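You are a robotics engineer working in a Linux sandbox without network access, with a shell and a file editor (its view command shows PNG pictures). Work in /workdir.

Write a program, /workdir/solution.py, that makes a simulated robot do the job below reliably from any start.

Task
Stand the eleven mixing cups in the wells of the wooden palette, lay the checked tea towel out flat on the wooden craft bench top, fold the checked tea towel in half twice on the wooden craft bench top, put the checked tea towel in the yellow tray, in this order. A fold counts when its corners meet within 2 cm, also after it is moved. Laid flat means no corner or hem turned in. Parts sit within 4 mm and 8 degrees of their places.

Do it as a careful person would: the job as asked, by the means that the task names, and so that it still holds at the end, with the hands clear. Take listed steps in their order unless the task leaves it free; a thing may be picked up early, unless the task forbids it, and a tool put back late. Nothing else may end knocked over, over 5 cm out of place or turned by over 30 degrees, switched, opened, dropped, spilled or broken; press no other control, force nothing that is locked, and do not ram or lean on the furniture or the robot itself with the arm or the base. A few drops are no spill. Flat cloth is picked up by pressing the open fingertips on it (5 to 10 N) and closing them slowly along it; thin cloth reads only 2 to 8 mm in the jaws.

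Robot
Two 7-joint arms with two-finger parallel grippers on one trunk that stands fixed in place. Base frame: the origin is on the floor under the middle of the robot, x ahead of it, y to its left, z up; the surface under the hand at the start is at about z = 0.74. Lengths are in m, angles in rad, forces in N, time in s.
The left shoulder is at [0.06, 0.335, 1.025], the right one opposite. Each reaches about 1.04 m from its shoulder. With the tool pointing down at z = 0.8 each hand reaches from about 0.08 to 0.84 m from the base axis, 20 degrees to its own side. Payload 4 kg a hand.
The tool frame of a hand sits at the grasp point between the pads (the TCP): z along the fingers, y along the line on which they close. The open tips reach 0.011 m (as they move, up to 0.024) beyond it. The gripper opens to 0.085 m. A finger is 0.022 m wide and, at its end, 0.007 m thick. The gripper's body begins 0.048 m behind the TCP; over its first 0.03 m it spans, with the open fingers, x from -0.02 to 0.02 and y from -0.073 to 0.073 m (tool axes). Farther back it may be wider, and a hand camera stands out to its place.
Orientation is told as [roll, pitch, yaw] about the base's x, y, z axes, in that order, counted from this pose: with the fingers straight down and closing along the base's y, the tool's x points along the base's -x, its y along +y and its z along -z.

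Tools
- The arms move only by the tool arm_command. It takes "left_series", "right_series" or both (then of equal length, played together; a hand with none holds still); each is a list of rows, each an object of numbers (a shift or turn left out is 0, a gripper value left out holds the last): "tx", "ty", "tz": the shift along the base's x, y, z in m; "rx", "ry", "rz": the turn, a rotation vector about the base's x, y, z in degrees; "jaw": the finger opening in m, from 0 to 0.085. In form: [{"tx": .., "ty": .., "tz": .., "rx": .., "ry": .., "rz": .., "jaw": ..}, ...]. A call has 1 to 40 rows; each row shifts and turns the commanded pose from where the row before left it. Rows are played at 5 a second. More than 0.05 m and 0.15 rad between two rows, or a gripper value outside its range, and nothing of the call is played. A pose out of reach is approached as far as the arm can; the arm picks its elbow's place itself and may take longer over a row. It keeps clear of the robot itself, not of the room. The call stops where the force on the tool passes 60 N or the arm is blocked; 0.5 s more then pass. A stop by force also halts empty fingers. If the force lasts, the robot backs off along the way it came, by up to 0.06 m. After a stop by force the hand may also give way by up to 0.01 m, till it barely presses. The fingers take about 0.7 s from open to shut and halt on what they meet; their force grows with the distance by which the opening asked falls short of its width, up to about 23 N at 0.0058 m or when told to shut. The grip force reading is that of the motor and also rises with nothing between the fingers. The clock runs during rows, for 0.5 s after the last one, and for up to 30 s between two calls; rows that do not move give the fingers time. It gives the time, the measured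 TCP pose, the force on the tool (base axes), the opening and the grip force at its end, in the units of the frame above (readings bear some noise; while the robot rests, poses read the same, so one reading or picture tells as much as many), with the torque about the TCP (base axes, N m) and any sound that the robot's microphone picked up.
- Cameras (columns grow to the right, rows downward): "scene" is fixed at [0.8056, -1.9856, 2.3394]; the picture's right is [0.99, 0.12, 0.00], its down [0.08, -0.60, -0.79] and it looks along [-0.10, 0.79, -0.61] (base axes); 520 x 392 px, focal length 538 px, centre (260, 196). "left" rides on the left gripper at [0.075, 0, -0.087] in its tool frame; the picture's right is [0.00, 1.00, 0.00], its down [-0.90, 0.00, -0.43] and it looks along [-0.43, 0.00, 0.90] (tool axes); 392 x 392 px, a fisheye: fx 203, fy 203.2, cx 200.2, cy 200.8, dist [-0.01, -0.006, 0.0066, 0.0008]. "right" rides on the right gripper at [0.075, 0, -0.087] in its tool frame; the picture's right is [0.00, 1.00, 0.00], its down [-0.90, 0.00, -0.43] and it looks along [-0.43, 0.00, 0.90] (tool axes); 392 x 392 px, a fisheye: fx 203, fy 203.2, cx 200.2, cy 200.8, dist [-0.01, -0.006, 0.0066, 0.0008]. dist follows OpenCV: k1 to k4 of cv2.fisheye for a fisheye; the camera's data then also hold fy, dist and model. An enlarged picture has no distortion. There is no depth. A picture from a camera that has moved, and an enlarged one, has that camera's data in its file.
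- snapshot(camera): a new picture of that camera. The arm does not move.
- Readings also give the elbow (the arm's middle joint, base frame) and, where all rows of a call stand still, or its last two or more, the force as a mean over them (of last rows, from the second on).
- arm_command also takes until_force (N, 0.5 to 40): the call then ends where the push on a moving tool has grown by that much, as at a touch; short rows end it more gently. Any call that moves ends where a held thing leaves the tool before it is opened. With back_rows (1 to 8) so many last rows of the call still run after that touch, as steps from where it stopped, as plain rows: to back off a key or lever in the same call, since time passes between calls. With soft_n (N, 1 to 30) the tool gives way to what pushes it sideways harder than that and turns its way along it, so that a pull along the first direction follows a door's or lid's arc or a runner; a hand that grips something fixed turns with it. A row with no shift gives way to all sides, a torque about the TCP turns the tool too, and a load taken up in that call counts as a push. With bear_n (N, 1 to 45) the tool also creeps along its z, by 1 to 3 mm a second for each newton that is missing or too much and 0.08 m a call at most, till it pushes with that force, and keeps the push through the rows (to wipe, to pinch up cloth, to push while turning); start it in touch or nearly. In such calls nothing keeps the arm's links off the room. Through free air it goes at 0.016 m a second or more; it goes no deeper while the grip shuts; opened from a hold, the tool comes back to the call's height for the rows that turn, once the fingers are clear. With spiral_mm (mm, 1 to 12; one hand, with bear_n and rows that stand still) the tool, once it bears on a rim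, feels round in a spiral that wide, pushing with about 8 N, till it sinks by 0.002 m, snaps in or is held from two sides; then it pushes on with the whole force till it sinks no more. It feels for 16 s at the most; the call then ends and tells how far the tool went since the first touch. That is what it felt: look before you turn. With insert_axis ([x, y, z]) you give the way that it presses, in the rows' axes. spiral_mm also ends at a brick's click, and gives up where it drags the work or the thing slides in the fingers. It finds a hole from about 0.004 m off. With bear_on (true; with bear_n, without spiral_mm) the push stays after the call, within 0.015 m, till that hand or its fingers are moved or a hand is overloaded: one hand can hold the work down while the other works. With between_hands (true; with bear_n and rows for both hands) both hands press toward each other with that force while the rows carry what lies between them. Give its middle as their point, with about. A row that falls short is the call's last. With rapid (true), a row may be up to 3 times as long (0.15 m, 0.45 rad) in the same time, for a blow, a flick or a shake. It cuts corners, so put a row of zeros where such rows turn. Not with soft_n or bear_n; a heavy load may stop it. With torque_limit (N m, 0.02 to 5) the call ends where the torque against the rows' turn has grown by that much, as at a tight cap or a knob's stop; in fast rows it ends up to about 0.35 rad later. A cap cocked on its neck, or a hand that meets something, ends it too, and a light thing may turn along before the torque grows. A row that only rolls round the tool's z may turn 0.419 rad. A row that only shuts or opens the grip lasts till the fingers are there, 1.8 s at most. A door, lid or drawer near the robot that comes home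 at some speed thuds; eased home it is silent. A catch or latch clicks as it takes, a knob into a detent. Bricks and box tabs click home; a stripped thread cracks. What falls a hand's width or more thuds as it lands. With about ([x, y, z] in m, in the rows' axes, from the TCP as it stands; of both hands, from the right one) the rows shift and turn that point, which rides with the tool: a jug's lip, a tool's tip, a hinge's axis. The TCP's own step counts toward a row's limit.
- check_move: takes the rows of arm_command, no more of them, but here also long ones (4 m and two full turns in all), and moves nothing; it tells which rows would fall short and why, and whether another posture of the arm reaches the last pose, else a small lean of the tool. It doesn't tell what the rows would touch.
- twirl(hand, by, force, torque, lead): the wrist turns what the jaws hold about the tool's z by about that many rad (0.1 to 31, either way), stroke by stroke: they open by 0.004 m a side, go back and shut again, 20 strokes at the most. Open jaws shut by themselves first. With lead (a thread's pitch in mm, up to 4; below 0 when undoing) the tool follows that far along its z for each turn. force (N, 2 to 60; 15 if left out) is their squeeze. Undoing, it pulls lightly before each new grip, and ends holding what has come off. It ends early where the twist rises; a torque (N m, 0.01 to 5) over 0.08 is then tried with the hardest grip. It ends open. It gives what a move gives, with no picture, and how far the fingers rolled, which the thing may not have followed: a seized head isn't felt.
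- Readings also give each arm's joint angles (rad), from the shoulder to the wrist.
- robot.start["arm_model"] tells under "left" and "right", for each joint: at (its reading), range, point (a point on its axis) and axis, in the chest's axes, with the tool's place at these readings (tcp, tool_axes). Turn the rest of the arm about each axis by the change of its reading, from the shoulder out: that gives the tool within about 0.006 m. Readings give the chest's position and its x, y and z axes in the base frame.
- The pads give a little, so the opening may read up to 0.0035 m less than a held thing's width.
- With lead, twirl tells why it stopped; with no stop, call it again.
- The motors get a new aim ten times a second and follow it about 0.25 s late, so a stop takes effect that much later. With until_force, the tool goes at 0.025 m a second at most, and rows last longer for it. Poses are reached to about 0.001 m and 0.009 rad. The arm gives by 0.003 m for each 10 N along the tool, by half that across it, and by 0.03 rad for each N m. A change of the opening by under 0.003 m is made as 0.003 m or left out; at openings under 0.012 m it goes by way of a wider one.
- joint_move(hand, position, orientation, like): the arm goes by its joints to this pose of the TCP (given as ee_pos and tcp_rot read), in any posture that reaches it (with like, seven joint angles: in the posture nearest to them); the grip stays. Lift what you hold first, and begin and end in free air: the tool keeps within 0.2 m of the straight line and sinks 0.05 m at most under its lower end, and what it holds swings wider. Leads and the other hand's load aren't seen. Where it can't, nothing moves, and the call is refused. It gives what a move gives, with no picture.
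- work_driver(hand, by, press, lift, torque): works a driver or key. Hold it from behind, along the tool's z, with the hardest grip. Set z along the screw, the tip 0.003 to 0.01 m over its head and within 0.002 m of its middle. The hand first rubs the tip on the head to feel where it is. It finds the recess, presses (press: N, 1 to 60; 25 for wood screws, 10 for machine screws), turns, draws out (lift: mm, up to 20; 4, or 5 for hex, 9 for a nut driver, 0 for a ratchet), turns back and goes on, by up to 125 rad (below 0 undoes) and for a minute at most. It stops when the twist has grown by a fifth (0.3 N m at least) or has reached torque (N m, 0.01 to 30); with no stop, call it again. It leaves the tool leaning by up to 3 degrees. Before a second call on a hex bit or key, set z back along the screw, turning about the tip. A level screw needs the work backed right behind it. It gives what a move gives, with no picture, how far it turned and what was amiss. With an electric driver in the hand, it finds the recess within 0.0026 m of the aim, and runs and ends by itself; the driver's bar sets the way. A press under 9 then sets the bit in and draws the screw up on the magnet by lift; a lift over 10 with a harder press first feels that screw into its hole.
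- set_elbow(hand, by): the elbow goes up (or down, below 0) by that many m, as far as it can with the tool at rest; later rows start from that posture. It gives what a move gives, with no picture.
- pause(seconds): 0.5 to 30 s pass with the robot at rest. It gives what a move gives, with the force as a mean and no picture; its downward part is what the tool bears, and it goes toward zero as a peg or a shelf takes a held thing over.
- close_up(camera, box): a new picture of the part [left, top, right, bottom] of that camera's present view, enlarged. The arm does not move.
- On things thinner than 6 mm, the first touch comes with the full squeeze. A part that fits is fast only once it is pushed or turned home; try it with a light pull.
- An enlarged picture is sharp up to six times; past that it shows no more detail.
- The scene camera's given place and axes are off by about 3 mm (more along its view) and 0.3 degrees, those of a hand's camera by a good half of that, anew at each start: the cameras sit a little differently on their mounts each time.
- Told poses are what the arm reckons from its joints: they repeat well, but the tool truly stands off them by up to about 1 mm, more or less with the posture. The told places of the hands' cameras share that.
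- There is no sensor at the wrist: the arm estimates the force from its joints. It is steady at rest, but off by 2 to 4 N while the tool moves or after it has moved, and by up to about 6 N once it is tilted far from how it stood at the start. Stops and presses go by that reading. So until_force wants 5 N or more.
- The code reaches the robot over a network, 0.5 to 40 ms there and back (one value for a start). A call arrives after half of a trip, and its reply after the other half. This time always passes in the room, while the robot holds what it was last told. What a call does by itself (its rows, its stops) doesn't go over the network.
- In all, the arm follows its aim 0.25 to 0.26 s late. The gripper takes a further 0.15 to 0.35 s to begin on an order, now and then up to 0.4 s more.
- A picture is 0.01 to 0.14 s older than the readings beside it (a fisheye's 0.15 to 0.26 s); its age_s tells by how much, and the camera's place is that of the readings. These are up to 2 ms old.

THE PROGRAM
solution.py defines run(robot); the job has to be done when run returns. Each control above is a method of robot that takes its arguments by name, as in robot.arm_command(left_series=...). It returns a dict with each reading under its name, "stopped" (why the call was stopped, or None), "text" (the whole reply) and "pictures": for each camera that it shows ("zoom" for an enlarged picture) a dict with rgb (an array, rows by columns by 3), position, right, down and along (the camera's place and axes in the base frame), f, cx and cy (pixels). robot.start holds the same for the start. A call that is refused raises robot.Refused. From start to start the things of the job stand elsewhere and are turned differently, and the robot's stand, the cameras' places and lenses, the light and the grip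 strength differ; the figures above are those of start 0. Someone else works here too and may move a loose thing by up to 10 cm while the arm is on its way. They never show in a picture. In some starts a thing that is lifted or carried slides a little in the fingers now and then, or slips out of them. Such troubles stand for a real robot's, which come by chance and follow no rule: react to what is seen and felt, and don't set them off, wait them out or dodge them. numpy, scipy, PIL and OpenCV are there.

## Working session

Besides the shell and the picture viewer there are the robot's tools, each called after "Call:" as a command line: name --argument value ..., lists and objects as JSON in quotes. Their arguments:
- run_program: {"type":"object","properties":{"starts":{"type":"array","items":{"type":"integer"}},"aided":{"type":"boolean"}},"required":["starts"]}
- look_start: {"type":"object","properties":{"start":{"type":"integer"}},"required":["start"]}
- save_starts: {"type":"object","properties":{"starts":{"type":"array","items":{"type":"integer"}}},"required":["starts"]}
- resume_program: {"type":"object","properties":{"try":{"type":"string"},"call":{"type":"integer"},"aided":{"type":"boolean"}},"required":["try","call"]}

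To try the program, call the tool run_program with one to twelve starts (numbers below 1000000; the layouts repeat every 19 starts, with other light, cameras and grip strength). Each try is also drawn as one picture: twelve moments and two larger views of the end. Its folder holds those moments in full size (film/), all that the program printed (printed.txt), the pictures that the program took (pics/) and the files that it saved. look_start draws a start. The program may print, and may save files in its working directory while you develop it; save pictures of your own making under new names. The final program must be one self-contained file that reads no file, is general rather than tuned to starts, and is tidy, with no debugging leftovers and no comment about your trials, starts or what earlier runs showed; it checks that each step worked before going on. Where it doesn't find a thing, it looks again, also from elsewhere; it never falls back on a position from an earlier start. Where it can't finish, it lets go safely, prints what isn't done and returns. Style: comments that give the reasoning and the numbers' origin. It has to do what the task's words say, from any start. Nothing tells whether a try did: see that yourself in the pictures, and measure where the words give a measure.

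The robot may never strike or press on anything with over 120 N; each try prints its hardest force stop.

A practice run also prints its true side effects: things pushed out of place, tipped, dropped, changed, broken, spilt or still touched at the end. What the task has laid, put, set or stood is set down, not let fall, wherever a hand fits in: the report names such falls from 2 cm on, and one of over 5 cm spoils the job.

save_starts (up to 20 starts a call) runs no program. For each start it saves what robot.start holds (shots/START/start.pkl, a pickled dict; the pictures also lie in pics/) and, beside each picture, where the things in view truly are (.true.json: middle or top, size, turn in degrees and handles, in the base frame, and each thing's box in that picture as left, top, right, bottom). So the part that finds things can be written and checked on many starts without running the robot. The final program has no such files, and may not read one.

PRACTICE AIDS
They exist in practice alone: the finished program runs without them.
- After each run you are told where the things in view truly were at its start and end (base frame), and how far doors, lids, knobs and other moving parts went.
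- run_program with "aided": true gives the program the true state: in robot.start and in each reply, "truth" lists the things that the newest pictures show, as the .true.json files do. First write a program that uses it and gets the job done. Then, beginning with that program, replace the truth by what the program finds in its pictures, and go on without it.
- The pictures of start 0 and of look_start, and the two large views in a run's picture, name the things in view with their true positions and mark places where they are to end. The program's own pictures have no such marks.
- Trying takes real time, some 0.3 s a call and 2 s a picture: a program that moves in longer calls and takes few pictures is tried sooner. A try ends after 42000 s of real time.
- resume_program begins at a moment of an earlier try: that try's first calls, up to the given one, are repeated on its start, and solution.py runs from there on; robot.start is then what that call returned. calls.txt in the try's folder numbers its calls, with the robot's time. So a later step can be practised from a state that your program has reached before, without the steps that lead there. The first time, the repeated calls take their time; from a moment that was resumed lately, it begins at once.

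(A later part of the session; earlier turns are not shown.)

View /workdir/view/m.jpg

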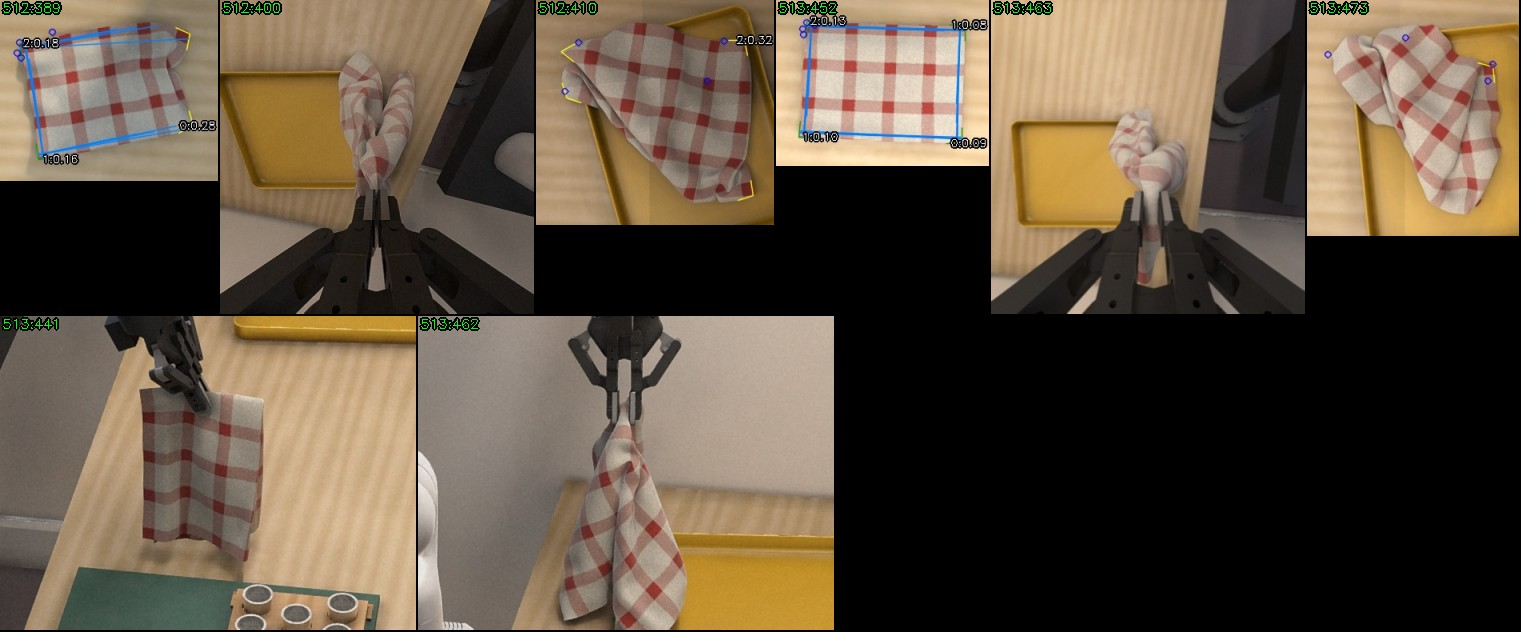

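```bash
cd /workdir && wc -l src/* dev/*.py && cat src/p0*
```

```text
    72 src/p0_head.py
   216 src/p1_arms.py
   158 src/p2_views.py
   136 src/p3_bench.py
   186 src/p4_cups_seen.py
   249 src/p5_cups_job.py
   205 src/p6_towel_seen.py
   301 src/p7_towel_hands.py
   268 src/p8_towel_job.py
    78 src/p9_run.py
    10 dev/after_flat.py
    33 dev/boards.py
    13 dev/brief.py
    10 dev/build.py
    14 dev/corners.py
    22 dev/creases.py
     9 dev/ed.py
    24 dev/flow.py
    61 dev/hooks.py
    45 dev/kin.py
    69 dev/mock.py
    15 dev/mont.py
  1948 dev/sol.py
    11 dev/summ.py
    18 dev/t_corner.py
    18 dev/t_cup.py
    14 dev/t_deep.py
    22 dev/t_elbow.py
    10 dev/t_pat.py
    20 dev/vis.py
    21 dev/x1.py
    13 dev/x2.py
    18 dev/x3.py
     8 dev/x4.py
   171 dev/x_base.py
    14 dev/y1.py
    66 dev/y2.py
    15 dev/y3.py
    18 dev/y4.py
    35 dev/z1.py
    16 dev/z2.py
  4650 total
"""Stand eleven mixing cups in a palette, then spread, fold and put away a tea towel.

Everything is found with the two hand cameras: the scene camera stands somewhere else at
each start and may see next to nothing. Their pictures are projected onto level planes of
known height, which gives metric top views without any depth.

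Lengths are in m, forces in N and angles in degrees, unless a comment says otherwise.
"""
import itertools
from dataclasses import dataclass, replace
from functools import cached_property

import cv2
import numpy as np
from scipy import ndimage
from scipy.optimize import least_squares, minimize
from scipy.spatial.transform import Rotation

HANDS = ("left", "right")
SIDE = {"left": 1, "right": -1}
OTHER = {"left": "right", "right": "left"}
UP = np.array([0.0, 0.0, 1.0])
BENCH_Z = 0.74  # from the robot's data sheet


class Trouble(Exception):
    """A step did not go as planned; the caller may look again and retry."""


class Slipped(Trouble):
    """What a hand held has left its fingers."""


def report(trouble):
    print(f"Trying again, because {trouble}.")
    log('TROUBLE', trouble)  # DEV


def unit(vector):
    vector = np.asarray(vector, float)
    return vector / max(np.linalg.norm(vector), 1e-12)


def direction(angle):
    """The level unit vector at this angle from the base's x."""
    return np.array([np.cos(np.radians(angle)), np.sin(np.radians(angle))])


def bearing(vector):
    return float(np.degrees(np.arctan2(vector[1], vector[0])))


def wrap(angle, about=0.0, period=360.0):
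    """The equivalent of an angle that lies nearest to `about`."""
    return about + (angle - about + period / 2) % period - period / 2


def cross(a, b):
    return a[0] * b[1] - a[1] * b[0]


def at_height(xy, z):
    xy = np.asarray(xy, float)[..., :2]
    return np.concatenate([xy, np.full(xy.shape[:-1] + (1,), z)], axis=-1)


def climb(score, start, steps):
    """The parameters near `start` at which a score is highest; `steps` are the first strides."""
    simplex = np.vstack([np.zeros(len(steps)), np.eye(len(steps))])
    best = minimize(lambda x: -score(start + x * steps), simplex[0], method="Nelder-Mead",
                    options={"initial_simplex": simplex, "xatol": 0.03, "fatol": 1.0})
    return start + best.x * steps
```

```bash
cd /workdir && cat src/p1* src/p2*
```

```text
# ----------------------------------------------------------------------------------------
# Arms
#
# A pose is [x, y, z, heading, lean about x, lean about y] of the TCP. With no lean the
# fingers point down, the camera sits towards the heading and the jaws close across it.
# The heading is never wrapped, so a path cannot wind the wrist the wrong way round.
# ----------------------------------------------------------------------------------------

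SHOULDER = {hand: np.array([0.06, 0.335 * SIDE[hand], 1.025]) for hand in HANDS}
UPPER_ARM, FOREARM, WRIST_TO_TCP = 0.421, 0.314, 0.310  # between the arm model's joints
WRIST_SPANS = 0.265, 0.722  # shoulder to wrist; the elbow's range allows 0.244 to 0.735
FINGER_WIDTH, FINGER_THICKNESS, JAW_MAX = 0.022, 0.007, 0.085
CAMERA_IN_TOOL = np.array([0.075, 0.0, -0.087])
ROW_KEYS = ("tx", "ty", "tz", "rx", "ry", "rz")
ROW_SHIFT, ROW_TURN, CALL_ROWS = 0.04, 8.3, 40  # inside arm_command's limits


def tip_length(opening):
    """How far the fingertips reach beyond the TCP: they swing on an arc, fitted to the
    data sheet's 0.024 m when shut and 0.011 m when open."""
    return 0.024 - 0.055 + np.sqrt(0.055 ** 2 - (opening / 2 - 0.007) ** 2)


SHUT_TIP = (0.0, 0.0, tip_length(0.0))


def tool_axes(pose):
    lean = Rotation.from_rotvec([pose[4], pose[5], 0.0], degrees=True)
    turn = Rotation.from_euler("z", pose[3], degrees=True)
    return (lean * turn).as_matrix() @ np.diag([1.0, -1.0, -1.0])


def tool_pose(point, heading, lean=0.0, towards=None, offset=(0.0, 0.0, 0.0)):
    """The pose that puts `offset` (tool frame) at `point`, with the fingers swung by `lean`
    from straight down towards a bearing (by default the heading)."""
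    x, y = lean * direction(heading if towards is None else towards)
    pose = np.array([0.0, 0.0, 0.0, heading, y, -x])
    pose[:3] = np.asarray(point, float) - tool_axes(pose) @ np.asarray(offset, float)
    return pose


def shifted(pose, x=0.0, y=0.0, z=0.0):
    return pose + np.array([x, y, z, 0.0, 0.0, 0.0])


def azimuth(hand, point):
    """The heading at which the last joint is in the middle of its range."""
    return bearing(np.asarray(point)[:2] - SHOULDER[hand][:2])


def wrist_offset(hand, pose):
    return pose[:3] - WRIST_TO_TCP * tool_axes(pose)[:, 2] - SHOULDER[hand]


def elbow_offset(wrist):
    """Where the elbow is when it points upward; both as seen from the shoulder."""
    span, along = np.linalg.norm(wrist), unit(wrist)
    cosine = min((UPPER_ARM ** 2 + span ** 2 - FOREARM ** 2) / (2 * UPPER_ARM * span), 1.0)
    return UPPER_ARM * (cosine * along + np.sqrt(1 - cosine ** 2) * unit(UP - along[2] * along))


def in_reach(hand, pose):
    """Whether the arm, elbow up, holds this pose with its joints short of their ends."""
    wrist = wrist_offset(hand, pose)
    bend = np.arccos(np.clip(unit(wrist - elbow_offset(wrist)) @ tool_axes(pose)[:, 2], -1, 1))
    return WRIST_SPANS[0] < np.linalg.norm(wrist) < WRIST_SPANS[1] and bend < 1.9  # of 2.04 rad


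def clearance(poses):
    """The gap between the two arms, whose own guard lets the cameras touch. Each arm is a
    chain of balls of 0.045 m radius; the one for the camera reaches 0.095 m from the axis."""
    balls = []
    for hand, pose in poses.items():
        wrist = wrist_offset(hand, pose)
        palm, camera = pose[:3] + [[0.0, 0.0, -0.05], [0.05, 0.0, -0.1]] @ tool_axes(pose).T
        joints = [palm, SHOULDER[hand] + wrist, SHOULDER[hand] + elbow_offset(wrist), SHOULDER[hand]]
        balls.append(np.vstack([camera, *(np.linspace(a, b, 12) for a, b in zip(joints, joints[1:]))]))
    return np.linalg.norm(balls[0][:, None] - balls[1], axis=-1).min() - 2 * 0.045


def drawn_in(hand, pose):
    """The nearest pose that the elbow's range allows: the straight way between two poses in
    reach may leave it."""
    wrist = wrist_offset(hand, pose)
    return shifted(pose, *(unit(wrist) * np.clip(np.linalg.norm(wrist), *WRIST_SPANS) - wrist))


def reaching_pose(hand, point, heading, offset):
    """A pose in free air, leaning away from the shoulder no more than the reach demands."""
    for lean in sorted(range(-40, 65, 5), key=abs):
        pose = tool_pose(point, heading, lean, azimuth(hand, point), offset)
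        if in_reach(hand, pose):
            return pose
    raise Trouble(f"the {hand} hand cannot reach {np.round(point, 2)}")


class Arms:
    """Absolute moves on top of arm_command's relative rows."""

    def __init__(self, robot):
        self.robot = robot
        self.readings = robot.start
        self.aim = {}      # the commanded pose, which the robot does not tell
        self.samples = {}  # how many readings that estimate rests on
        self.still = True
        if "t" not in self.readings: self.readings = robot.pause(seconds=0.5)  # DEV
        for hand in HANDS:
            self.resync(hand, 0.0)

    def call(self, control, **arguments):
        try:
            reply = getattr(self.robot, control)(**arguments)
        except self.robot.Refused as refusal:
            raise Trouble(f"{control} was refused: {refusal}") from refusal
        if "t" in reply:
            self.readings, self.still = reply, control == "pause"
        dev_call(control, arguments, reply)  # DEV
        return reply

    def opening(self, hand):
        return self.readings[f"{hand}_gripper_width"]

    def force(self, hand):
        return np.array(self.readings[f"{hand}_wrist_force"])

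    def pose(self, hand, near_heading=None):
        """The measured pose."""
        told = Rotation.from_euler("xyz", self.readings[f"{hand}_tcp_rot"])
        up = told.apply([0.0, 0.0, 1.0])
        lean = unit([-up[1], up[0], 0.0]) * np.arccos(np.clip(up[2], -1.0, 1.0))
        heading = bearing((Rotation.from_rotvec(-lean) * told).apply([-1.0, 0.0, 0.0]))
        heading = wrap(heading, self.aim[hand][3] if near_heading is None else near_heading)
        return np.array([*self.readings[f"{hand}_ee_pos"], heading, *np.degrees(lean[:2])])

    def resync(self, hand, near_heading=None):
        self.aim[hand] = self.pose(hand, near_heading)
        self.samples[hand] = 0

    def rows(self, paths, shift, turn):
        """Rows through the hands' waypoints, in step, and the pose that each row aims at."""
        aims = {hand: [self.aim[hand]] for hand in paths}
        for waypoints in zip(*(np.atleast_2d(path) for path in paths.values())):
            legs = [goal - aims[hand][-1] for hand, goal in zip(paths, waypoints)]
            need = max(max(np.linalg.norm(leg[:3]) / shift,
                           (abs(leg[3]) + np.linalg.norm(leg[4:])) / turn) for leg in legs)
            for hand, goal in zip(paths, waypoints):
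                poses = np.linspace(aims[hand][-1], goal, int(need) + 2)[1:]
                aims[hand].extend(drawn_in(hand, pose) for pose in poses)
        rows = {hand: [] for hand in paths}
        for hand, poses in aims.items():
            for a, b in zip(poses, poses[1:]):
                swing = Rotation.from_matrix(tool_axes(b) @ tool_axes(a).T)
                values = [*(b - a)[:3], *swing.as_rotvec(degrees=True)]
                rows[hand].append(dict(zip(ROW_KEYS, map(float, values))))
        return rows, aims

    def can_move(self, paths):
        rows, _ = self.rows(paths, 0.3, 45.0)
        reply = self.call("check_move", **{f"{hand}_series": rows[hand] for hand in paths})
        return not any("would fall short" in key for key in reply)

    def move(self, paths, jaw=None, step=ROW_SHIFT, rapid=False, **options):
        """Take each hand through its waypoints. Returns False if until_force ended the
        move, and raises Trouble if anything else kept a hand from arriving."""
        if rapid:  # quick, yet the arms settle within the call
            rows, aims = self.rows(paths, 2.5 * step, 2.5 * ROW_TURN)
            options["rapid"] = True
        else:
            rows, aims = self.rows(paths, step, ROW_TURN)
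        for hand in paths:
            width = jaw.get(hand) if isinstance(jaw, dict) else jaw
            if width is not None:
                rows[hand][0]["jaw"] = float(width)
        for first in range(0, len(next(iter(rows.values()))), CALL_ROWS):
            part = {f"{hand}_series": rows[hand][first:first + CALL_ROWS] for hand in paths}
            reply = self.call("arm_command", **part, **options)
            why = reply["stopped"] or next((f"{key}: {reply[key]}" for key in reply
                                            if "out of reach" in key), None)
            if why:
                for hand in paths:
                    passed = np.array(aims[hand][first:first + CALL_ROWS + 1])[:, 3]
                    self.resync(hand, (passed.min() + passed.max()) / 2)
                if "as much as was asked" in why:
                    return False
                raise (Slipped if "left the tool" in why else Trouble)(why)
        for hand in paths:
            if "bear_n" in options:  # the tool has crept off the path
                self.samples[hand] = 0
            # Readings scatter by 1 mm about the commanded pose, so they are averaged.
            goal = aims[hand][-1]
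            self.samples[hand] = min(self.samples[hand] + 1, 6)
            self.aim[hand] = goal + (self.pose(hand, goal[3]) - goal) / self.samples[hand]
        return True

    def shift(self, hands, x=0.0, y=0.0, z=0.0, **options):
        return self.move({hand: shifted(self.aim[hand], x, y, z) for hand in hands}, **options)

    def set_jaws(self, hands, *widths, **options):
        """One standing row for each of the widths."""
        rows = [{"jaw": float(width)} for width in widths]
        reply = self.call("arm_command", **{f"{hand}_series": rows for hand in hands}, **options)
        if options or reply["stopped"]:
            for hand in hands:
                self.resync(hand)

    def settle(self):
        """Pictures are 0.25 s old, and that long before a move ends the hand is still under way."""
        if not self.still:
            self.call("pause", seconds=0.7)

    def go_home(self, hand):
        """Into a known posture, elbow up and every rolling joint near the middle of its
        range: the arms may start with the wrist wound almost to either of its ends."""
        self.call("joint_move", hand=hand, position=[0.42, 0.335 * SIDE[hand], 1.08],
                  orientation=[0.0, 0.0, np.pi], like=[0.0, 0.2, 0.0, 1.6, 0.0, 1.3, 0.0])
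        self.resync(hand, 0.0)
# ----------------------------------------------------------------------------------------
# Cameras and top views
# ----------------------------------------------------------------------------------------

WOOD_COLOUR = np.array([0.10, 0.18])  # the bench's redness and yellowness, if grey has none


def camera_coordinates(picture, points):
    offset = np.asarray(points, float) - picture["position"]
    return offset @ picture["right"], offset @ picture["down"], offset @ picture["along"]


def project(picture, points):
    """Pixel (column, row) of points in the base frame."""
    x, y, z = camera_coordinates(picture, points)
    if picture.get("model") == "fisheye":
        radius = np.hypot(x, y) + 1e-12
        angle = np.arctan2(radius, z)
        scale = angle * np.polyval([*picture["dist"][::-1], 1.0], angle ** 2) / radius
    else:
        scale = 1.0 / np.maximum(z, 1e-6)
    return np.stack([picture["cx"] + picture["f"] * x * scale,
                     picture["cy"] + picture.get("fy", picture["f"]) * y * scale], axis=-1)


def along_ray(eye, points, z):
    """Where the lines of sight to these points pass a height."""
    return eye + (points - eye) * (eye[2] - z) / (eye[2] - points[..., 2:])


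def colours(rgb, cast, blur=0.8):
    """Redness log(R/G), yellowness log(G/B) and log brightness. Ratios are the same in sun
    and shade, and a camera's colour cast only adds a constant to them."""
    logs = np.log(cv2.GaussianBlur(rgb.astype(np.float32), (0, 0), blur) + 4.0)
    ratios = -np.diff(logs) - np.float32(cast)
    return ratios[..., 0], ratios[..., 1], logs.max(axis=-1)


def disc(radius):
    size = 2 * max(1, round(radius)) + 1
    return cv2.getStructuringElement(cv2.MORPH_ELLIPSE, (size, size))


def opened(mask, radius):
    return cv2.morphologyEx(mask.astype(np.uint8), cv2.MORPH_OPEN, disc(radius)) > 0


def closed(mask, radius):
    return cv2.morphologyEx(mask.astype(np.uint8), cv2.MORPH_CLOSE, disc(radius)) > 0


def largest_part(mask, weight=None):
    """The connected part of a mask that is biggest, or that holds most of `weight`."""
    labels, count = ndimage.label(mask)
    sizes = ndimage.sum(mask if weight is None else weight, labels, range(1, count + 1))
    return labels == 1 + np.argmax(sizes) if count else mask


class TopView:
    """Hand camera pictures projected onto a level plane: rows run along x, columns along y.
    Where pictures overlap, the later one wins."""

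    def __init__(self, pictures, low, high, z, cell):
        self.low, self.z, self.cell = np.asarray(low, float), z, cell
        self.eye = np.asarray(pictures[-1]["position"])
        axes = [np.arange(a, b, cell) for a, b in zip(low, high)]
        self.xy = np.stack(np.meshgrid(*axes, indexing="ij"), axis=-1)
        points = at_height(self.xy, z)
        self.rgb = np.zeros(points.shape, np.uint8)
        self.seen = np.zeros(points.shape[:2], bool)
        for picture in pictures:
            pixels = project(picture, points).astype(np.float32)
            x, y, along = camera_coordinates(picture, points)
            # The hand's own fingers begin 7 degrees below the lens axis, and the fisheye's
            # image circle ends 59 degrees from it.
            good = (y < 0.12 * along) & (np.hypot(x, y) < 1.65 * along)
            good &= np.all((pixels >= 0) & (pixels <= picture["rgb"].shape[0] - 1), axis=-1)
            self.rgb[good] = cv2.remap(picture["rgb"], pixels, None, cv2.INTER_LINEAR)[good]
            self.seen |= good
        self.redness, self.yellowness, self.brightness = colours(self.rgb, pictures[-1]["cast"])

    def sample(self, layer, xy):
        """A layer's values at points of the plane."""
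        index = np.moveaxis((np.asarray(xy) - self.low) / self.cell, -1, 0)
        return ndimage.map_coordinates(layer, index, output=float, order=1, mode="nearest")

    def outline(self, mask):
        """The longest outline in a mask, counter-clockwise, a point for each cell."""
        contours, _ = cv2.findContours(mask.astype(np.uint8), cv2.RETR_EXTERNAL,
                                       cv2.CHAIN_APPROX_NONE)
        return self.low + self.cell * max(contours, key=len)[:, 0, ::-1]

    def area(self, mask):
        return np.count_nonzero(mask) * self.cell ** 2

    def at_level(self, xy, z):
        """Where something that shows at a point of this plane is, if its height is z."""
        return along_ray(self.eye, at_height(xy, self.z), z)[..., :2]


class Eyes:
    """The hand cameras."""

    def __init__(self, arms):
        self.arms = arms
        self.mount_error = {hand: np.zeros(3) for hand in HANDS}  # in the tool frame
        self.cast = {hand: np.zeros(2) for hand in HANDS}
        self.last = {}  # each camera's last snapshot, and the pose that it was taken at

    def balance(self, hand):
        """Find the colour cast, of up to 0.1, while the hand looks down on the bench: most of
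        what is a little red and yellow there is the bench itself."""
        x, y = self.arms.pose(hand)[:2]
        view = TopView([self.snapshot(hand)], (x - 0.05, y - 0.4), (x + 0.4, y + 0.4), BENCH_Z, 0.004)
        warm = view.seen & (view.redness > 0) & (view.yellowness > 0.1) & (view.yellowness < 0.45)
        self.cast[hand] += np.median([view.redness[warm], view.yellowness[warm]], axis=1) - WOOD_COLOUR
        log('cast', hand, self.cast[hand])  # DEV

    def corrected(self, hand, picture):
        error = tool_axes(self.arms.pose(hand)) @ self.mount_error[hand]
        return dict(picture, position=np.asarray(picture["position"]) - error, cast=self.cast[hand])

    def snapshot(self, hand):
        self.arms.settle()
        picture = self.corrected(hand, self.arms.call("snapshot", camera=hand)["pictures"][hand])
        self.last[hand] = picture, self.arms.pose(hand)
        return picture

    def close_up(self, hand, low, high, z):
        """An enlarged picture of a level rectangle. The camera rides on the tool, so any
        earlier snapshot tells where in the present view that lies."""
        self.arms.settle()
        (picture, then), now = self.last[hand], self.arms.pose(hand)
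        corners = at_height(list(itertools.product(*zip(low, high))), z)
        in_tool = (corners - now[:3]) @ tool_axes(now)
        pixels = project(picture, then[:3] + in_tool @ tool_axes(then).T)
        size = picture["rgb"].shape[0]
        first = np.clip(pixels.min(axis=0), 0, size - 20)
        last = np.clip(pixels.max(axis=0), first + 20, size)
        reply = self.arms.call("close_up", camera=hand, box=[*first.tolist(), *last.tolist()])
        return self.corrected(hand, reply["pictures"]["zoom"])

    def tiles(self, hand, low, high, z, count=2):
        """Close-ups that cover a level rectangle in count x count parts."""
        size = np.subtract(high, low) / count
        return [self.close_up(hand, low + size * tile, low + size * tile + size, z)
                for tile in itertools.product(range(count), repeat=2)]


def viewing_pose(hand, xy, height, heading=0.0):
    """The pose with the camera this high above a point of the bench. With the fingers down
    it sees 31 degrees to either side along the heading, and far more across it."""
    return reaching_pose(hand, at_height(xy, BENCH_Z + height), heading, CAMERA_IN_TOOL)


def resting_pose(hand, heading=0.0):
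    """Out of the other hand's way and sight."""
    return tool_pose([0.42, 0.42 * SIDE[hand], 1.03], heading)
```

```bash
cd /workdir && cat src/p3* src/p6*
```

```text
# ----------------------------------------------------------------------------------------
# The bench, the green board and the tray. Their sizes are measured, their places are not
# known beforehand.
# ----------------------------------------------------------------------------------------

BOARD_SIZE, BOARD_Z = (0.35, 0.27), BENCH_Z + 0.011
TRAY_SIZE, TRAY_FLOOR_Z, TRAY_RIM_Z = (0.27, 0.22), BENCH_Z + 0.004, BENCH_Z + 0.024
TRAY_YELLOWNESS = 0.55  # the tray's is above 0.65, the woods' below 0.45 even in the shade


@dataclass
class Rectangle:
    centre: np.ndarray
    angle: float  # of the long side
    size: tuple

    @classmethod
    def around(cls, points):
        centre, size, angle = cv2.minAreaRect(np.asarray(points, np.float32) * 1000)
        if size[0] < size[1]:
            size, angle = size[::-1], angle + 90
        return cls(np.array(centre) / 1000, wrap(angle, period=180), tuple(np.array(size) / 1000))

    @property
    def axes(self):
        return np.array([direction(self.angle), direction(self.angle + 90)])

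    @property
    def corners(self):
        signs = np.array([[-1, -1], [1, -1], [1, 1], [-1, 1]])
        return self.centre + (signs * self.size / 2) @ self.axes

    @property
    def leftward(self):
        """Its axis that is nearest to the base's y, and its length along that."""
        side = np.argmax(np.abs(self.axes[:, 1]))
        return self.axes[side] * np.sign(self.axes[side, 1]), self.size[side]

    def outside(self, xy):
        """How far points lie beyond the sides; negative inside."""
        local = (np.asarray(xy)[..., :2] - self.centre) @ self.axes.T
        return np.max(np.abs(local) - np.array(self.size) / 2, axis=-1)


def board_mask(view):
    """The board has a redness of -0.23, and everything else on the bench none or more."""
    green = opened(view.seen & (view.redness < -0.12) & (view.yellowness > 0.0), 1)
    return largest_part(closed(green, 0.02 / view.cell))


def tray_mask(view):
    yellow = view.seen & (view.yellowness > TRAY_YELLOWNESS) & (view.redness < 0.4)
    return ndimage.binary_fill_holes(largest_part(opened(yellow, 2)))


def find_rectangle(eyes, hand, name, mask_of, size, z, near=None):
    """Find a coloured rectangle of known size: look, move over what shows of it and look
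    again until it shows whole. Where nothing shows, the hand searches its side of the bench."""
    side = SIDE[hand]
    search = [(0.48, 0.33 * side), (0.48, 0.05 * side), (0.62, 0.33 * side), (0.40, 0.45 * side)]
    spot = search.pop(0) if near is None else near
    for _ in range(8):
        eyes.arms.move({hand: viewing_pose(hand, spot, 0.43)}, jaw=JAW_MAX, rapid=True)
        view = TopView([eyes.snapshot(hand)], np.subtract(spot, (0.3, 0.45)),
                       np.add(spot, (0.3, 0.45)), z, 0.0015)
        mask = mask_of(view)
        if view.area(mask) > 0.1 * size[0] * size[1]:
            found = Rectangle.around(view.outline(mask))
            log(name, found)  # DEV
            whole = np.abs(np.subtract(found.size, size)).max() < 0.02
            if whole and np.linalg.norm(found.centre - spot) < 0.06:
                return Rectangle(found.centre, found.angle, size), view
            if np.linalg.norm(found.centre - spot) > 0.01:
                spot = found.centre
                continue
        if not search:
            break
        spot = search.pop(0)
    raise Trouble(f"the {name} was not found")


def find_board(eyes, near=None):
    return find_rectangle(eyes, "right", "green board", board_mask, BOARD_SIZE, BOARD_Z, near)


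def find_tray(eyes, near=None):
    return find_rectangle(eyes, "left", "yellow tray", tray_mask, TRAY_SIZE, TRAY_RIM_Z, near)


def near_edge(view):
    """The least x of the bench top in a view; the floor before it is grey."""
    wood = view.seen & (view.yellowness > WOOD_COLOUR[1] / 2) & (view.redness > 0.03)
    xy = view.at_level(view.xy[opened(wood, 0.006 / view.cell)], BENCH_Z)
    return np.percentile(xy[:, 0], 0.5)


def follow_tray(eyes, tray):
    """Where the tray is now, from as much of it as the left hand sees from where it stands:
    somebody may have moved it while the arm was on its way."""
    view = TopView([eyes.snapshot("left")], tray.centre - 0.3, tray.centre + 0.3, TRAY_RIM_Z, 0.003)
    uncovered = view.seen & (view.yellowness > WOOD_COLOUR[1] - 0.05)
    xy, yellow = view.xy[uncovered], view.yellowness[uncovered] > TRAY_YELLOWNESS
    before = np.array([*tray.centre, tray.angle])

    def agreement(fit):
        inside = np.clip(0.5 - Rectangle(fit[:2], fit[2], TRAY_SIZE).outside(xy) / 0.01, 0, 1)
        # What the picture does not decide stays as it was.
        return -np.abs(inside - yellow).sum() - np.abs(fit - before) @ [1000, 1000, 2]

    fit = climb(agreement, before, [0.03, 0.03, 5])
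    log('follow tray', fit - before)  # DEV
    return Rectangle(fit[:2], fit[2], TRAY_SIZE) if np.linalg.norm(fit[:2] - tray.centre) > 0.012 else tray


def slide_tray(eyes, tray, goal):
    """Take the tray by the middle of its right-hand wall, slide its centre to `goal` and
    return where it is then seen."""
    arms = eyes.arms
    for _ in range(5):
        if np.linalg.norm(tray.centre - goal) < 0.012:
            return tray
        heading = wrap(tray.angle, period=90)
        half = tray.size[1 if abs(wrap(heading - tray.angle, period=180)) < 45 else 0] / 2
        wall = tray.centre - (half - 0.002) * direction(heading + 90)  # the wall is 3 mm thick
        grip = tool_pose(at_height(wall, TRAY_FLOOR_Z + 0.009), heading, offset=SHUT_TIP)
        arms.move({"left": shifted(grip, z=0.07)}, jaw=0.024, rapid=True)
        if follow_tray(eyes, tray) is tray:
            arms.move({"left": shifted(grip, z=0.02)})
            if arms.move({"left": grip}, until_force=10):
                arms.set_jaws(["left"], 0, 0, 0)
                if 0.001 < arms.opening("left") < 0.006:
                    arms.shift(["left"], *(goal - tray.centre), step=0.02)
                arms.set_jaws(["left"], 0.02)
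        arms.shift(["left"], z=0.07)
        tray, _ = find_tray(eyes, goal)
    raise Trouble("the tray did not slide to where it should")
# ----------------------------------------------------------------------------------------
# Seeing the towel
#
# It measures 8 x 6 checks. A pink stripe runs along two sides of every check, and stripes
# are red where they cross. So one corner has a stripe along both its hems, the opposite
# one along neither, and the other two along one hem each.
# ----------------------------------------------------------------------------------------

CHECK, STRIPE = 0.0488, 0.0145
TOWEL_LENGTH, TOWEL_WIDTH = 8 * CHECK, 6 * CHECK
TOWEL_DIAGONAL = np.hypot(TOWEL_LENGTH, TOWEL_WIDTH)
LAYER = 0.002
CLOTH_Z = BENCH_Z + LAYER
# The pattern's misfit is 0.06 to 0.13 at a flat corner and up to 0.2 at a wavy one. Where a
# fold only looks like a corner, it is 0.22 or more.
REAL_MISFIT = 0.21


def stripe_at(distance):
    """1 on a stripe and 0 off it, at this distance from a striped hem; blurred like a picture."""
    off_middle = np.abs(wrap(distance - STRIPE / 2, period=CHECK))
    return np.clip(0.5 + (STRIPE / 2 - off_middle) / 0.004, 0.0, 1.0)


@dataclass
class Corner:
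    """A point that juts out of the towel's outline."""
    point: np.ndarray
    hems: np.ndarray  # unit vectors along its two sides
    stripes: tuple    # for each, 1 if it sets out across a stripe, and -1 if across white
    misfit: float     # how unlike a real, flat corner it looks

    @property
    def real(self):
        return self.misfit < REAL_MISFIT

    @property
    def inward(self):
        return unit(self.hems.sum(axis=0))

    def facing(self, point):
        """The same corner, with that hem first which leads towards a point."""
        order = 1 if (self.hems[0] - self.hems[1]) @ (point - self.point) > 0 else -1
        return Corner(self.point, self.hems[::order], self.stripes[::order], self.misfit)


@dataclass
class Hem:
    """A stretch of hem by which the towel can be lifted."""
    ends: tuple  # as corners that face each other; the first one is real
    length: float

    @property
    def flat(self):
        return self.ends[1].real


class TowelView(TopView):
    """A top view with the towel picked out."""

    def __init__(self, pictures, low, high, edge_x, z=CLOTH_Z):
        super().__init__(pictures, low, high, z, 0.001)
        usable = self.seen & (self.xy[..., 0] > edge_x)
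        usable &= self.brightness > np.median(self.brightness[usable]) - 0.95  # no grippers
        # Wood is no more red than yellow; the squares are by 0.8, or by 0.5 when blurred.
        squares = opened(usable & (self.redness - self.yellowness > 0.35), 2)
        if self.area(squares) < STRIPE ** 2:
            raise Trouble("the towel is not in sight")
        # The cloth next to the red squares shows what its colours are in this light.
        beside = usable & (cv2.dilate(squares.astype(np.uint8), disc(12)) > 0)
        beside &= ~squares
        cloth_level = np.percentile(self.yellowness[beside], 35)
        paleness = np.clip((cloth_level + 0.16 - self.yellowness) / 0.12, 0.0, 1.0)
        pale = usable & (paleness > 0.5)
        pale &= self.redness > np.percentile(self.redness[beside & pale], 15) - 0.17  # not green
        pale = opened(pale | squares, 2)
        self.cloth = ndimage.binary_fill_holes(largest_part(closed(pale, 2), squares))
        self.bare = usable & (paleness < 0.5)
        self.cover = cv2.GaussianBlur(np.float32(~self.bare | self.cloth), (0, 0), 1.5)
        # 0 for white, 1 for pink and 2 for red: the number of stripes at each place.
        white = np.percentile(self.redness[self.cloth], 25)
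        self.stripes = np.interp(self.redness - white, [0.0, 0.165, 0.8], [0, 1, 2])
        self.edge = self.outline(self.cloth)
        self.centre = self.xy[self.cloth].mean(axis=0)
        self.cut_off = self.sample(ndimage.distance_transform_edt(self.seen), self.edge) < 6

    @cached_property
    def corners(self):
        """The sharp points of the outline, those most like a real corner first."""
        edge = ndimage.gaussian_filter1d(self.edge, 2.0, axis=0, mode="wrap")
        ahead, behind = np.roll(edge, -18, axis=0) - edge, np.roll(edge, 18, axis=0) - edge
        angles = np.degrees(np.arctan2(cross(ahead.T, behind.T), (ahead * behind).sum(axis=1)))
        angles %= 360
        sharpest = angles == ndimage.minimum_filter1d(angles, 25, mode="wrap")
        sharpest &= ~self.cut_off
        found = [self.match_corner(edge[i], bearing(ahead[i]), bearing(ahead[i]) + angles[i])
                 for i in np.flatnonzero(sharpest & (angles < max(135, angles.min() + 15)))]
        if not found:
            raise Trouble("no tip of the towel shows")
        return sorted(found, key=lambda corner: corner.misfit)

    def match_pattern(self, guess, u, v, depth, phase=0.0):
        """Fit a patch of the pattern, and any bare bench beside it, near a guess. Its points
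        lie u and v along the guess's hems, and `depth` inside the cloth's edge."""
        on_cloth, by_hem = depth > 0.002, (depth < 0.01) & (u + v < 0.045) & (depth.min() < 0)
        cover = np.clip(0.5 + depth[by_hem] / 0.004, 0.0, 1.0)
        pattern = stripe_at(guess.stripes[0] * (u + phase)) + stripe_at(guess.stripes[1] * v)

        def placed(fit):
            hems = direction([bearing(hem) for hem in guess.hems] + fit[2:4]).T
            return guess.point + fit[:2], hems

        def misfits(fit):
            point, hems = placed(fit)
            xy = point + (np.stack([u, v], axis=1) * (1 + fit[4:])) @ hems
            return np.concatenate([
                (self.sample(self.stripes, xy) - pattern)[on_cloth] / np.sqrt(on_cloth.sum()),
                (self.sample(self.cover, xy[by_hem]) - cover) / np.sqrt(2 * by_hem.sum() + 1),
                # Cloth shears and wrinkles a little, but hardly stretches.
                [0.4 * hems[0] @ hems[1], *fit[4:]]])

        best = least_squares(misfits, np.zeros(6), x_scale=[0.002, 0.002, 4, 4, 0.05, 0.05],
                             max_nfev=20, ftol=1e-3)
        return Corner(*placed(best.x), guess.stripes, float(np.linalg.norm(best.fun)))

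    def match_corner(self, point, first, second):
        """The kind of corner that best fits a point of the outline whose sides run at these
        bearings."""
        u, v = np.mgrid[-0.009:0.075:0.003, -0.009:0.075:0.003]
        u, v = u[u + v < 0.105], v[u + v < 0.105]
        square = direction((first + second) / 2 + np.array([-45, 45])).T
        corner = min((self.match_pattern(Corner(point, square, stripes, 0), u, v, np.minimum(u, v))
                      for stripes in itertools.product((1, -1), repeat=2)),
                     key=lambda match: match.misfit)
        # The pattern fits a corner whose very tip is turned in, but the outline stops short.
        corner.misfit += 15 * max(np.linalg.norm(self.edge - corner.point, axis=1).min() - 0.005, 0)
        if not corner.real:
            corner.point, corner.hems = point, direction([first, second]).T
        return corner

    def follow_hem(self, corner):
        """Follow a real corner's first hem, half a check at a time, as far as the pattern fits,
        and yield the stretches that end beside the bare bench. If nothing lies across the hem,
        the one to the crumpled tip at its other end comes last."""
        u, v = (grid.ravel() for grid in np.mgrid[-0.058:-0.003:0.003, 0.003:0.058:0.003])
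        length, stride = 1.5 * CHECK, CHECK / 2
        end = replace(corner, point=corner.point + length * corner.hems[0])
        while length < TOWEL_LENGTH - stride / 2:
            guess = replace(end, point=end.point + stride * end.hems[0])
            match = self.match_pattern(guess, u, v, v, length + stride)
            if match.misfit > 0.3 or np.linalg.norm(match.point - guess.point) > 0.008:
                break
            end, length = match, length + stride
            beside, within = [[-0.005, -0.01], [-0.03, -0.01]], [[-0.006, 0.006]]
            if end.real and self.is_bare(end.point + beside @ end.hems) \
                    and not self.is_bare(end.point + within @ end.hems):
                yield Hem((corner, replace(end, hems=end.hems * [[-1], [1]])), length)
        for tip in self.corners:
            chord = tip.point - corner.point
            distance = np.linalg.norm(chord)
            if not tip.real and length < distance < TOWEL_LENGTH + 0.02 \
                    and chord @ corner.hems[0] > distance * np.cos(np.radians(14)):
                beside = np.linspace(corner.point, tip.point, 10) - 0.02 * corner.hems[1]
                if length > 0.6 * distance or self.is_bare(beside):
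                    yield Hem((corner, tip), distance)

    def hem_middle(self, first, second):
        """The middle of the hem between two corners, by the pattern: a wrinkle displaces it."""
        better, other = sorted((first, second), key=lambda corner: corner.misfit)
        guess = replace(better.facing(other.point), point=(first.point + second.point) / 2)
        u, v = (grid.ravel() for grid in np.mgrid[-0.04:0.04:0.003, 0.004:0.07:0.003])
        match = self.match_pattern(guess, u, v, v)  # half a hem is a whole number of checks
        log('  middle', match.point - guess.point, match.misfit)  # DEV
        return match.point if match.real else guess.point

    @cached_property
    def box(self):
        return Rectangle.around(self.edge)

    @cached_property
    def outer_corners(self):
        """The corners nearest to those of the box: near right, far right, far left, near left."""
        points = sorted(self.box.corners, key=lambda point: bearing(point - self.box.centre))
        return [min(self.corners, key=lambda corner, point=point: np.linalg.norm(corner.point - point))
                for point in points]

    @property
    def share(self):
        """How much of the towel's area it covers."""
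        return self.area(self.cloth) / (TOWEL_LENGTH * TOWEL_WIDTH)

    def is_bare(self, points):
        return self.sample(self.cover, points).mean() < 0.25

    @cached_property
    def hems(self):
        """The best first: a whole hem, else the longest; a crumpled end counts against it."""
        def merit(hem):
            end = hem.ends[1]
            whole = hem.flat and self.is_bare(end.point + [[-0.01, 0.01], [-0.01, 0.03]] @ end.hems)
            return hem.length + CHECK * (hem.flat + 2 * whole - hem.flat * (hem.ends[0].misfit + end.misfit))

        found = [hem for corner in self.corners if corner.real for along in corner.hems
                 for hem in self.follow_hem(corner.facing(corner.point + along))]
        return sorted(found, key=merit, reverse=True)
```

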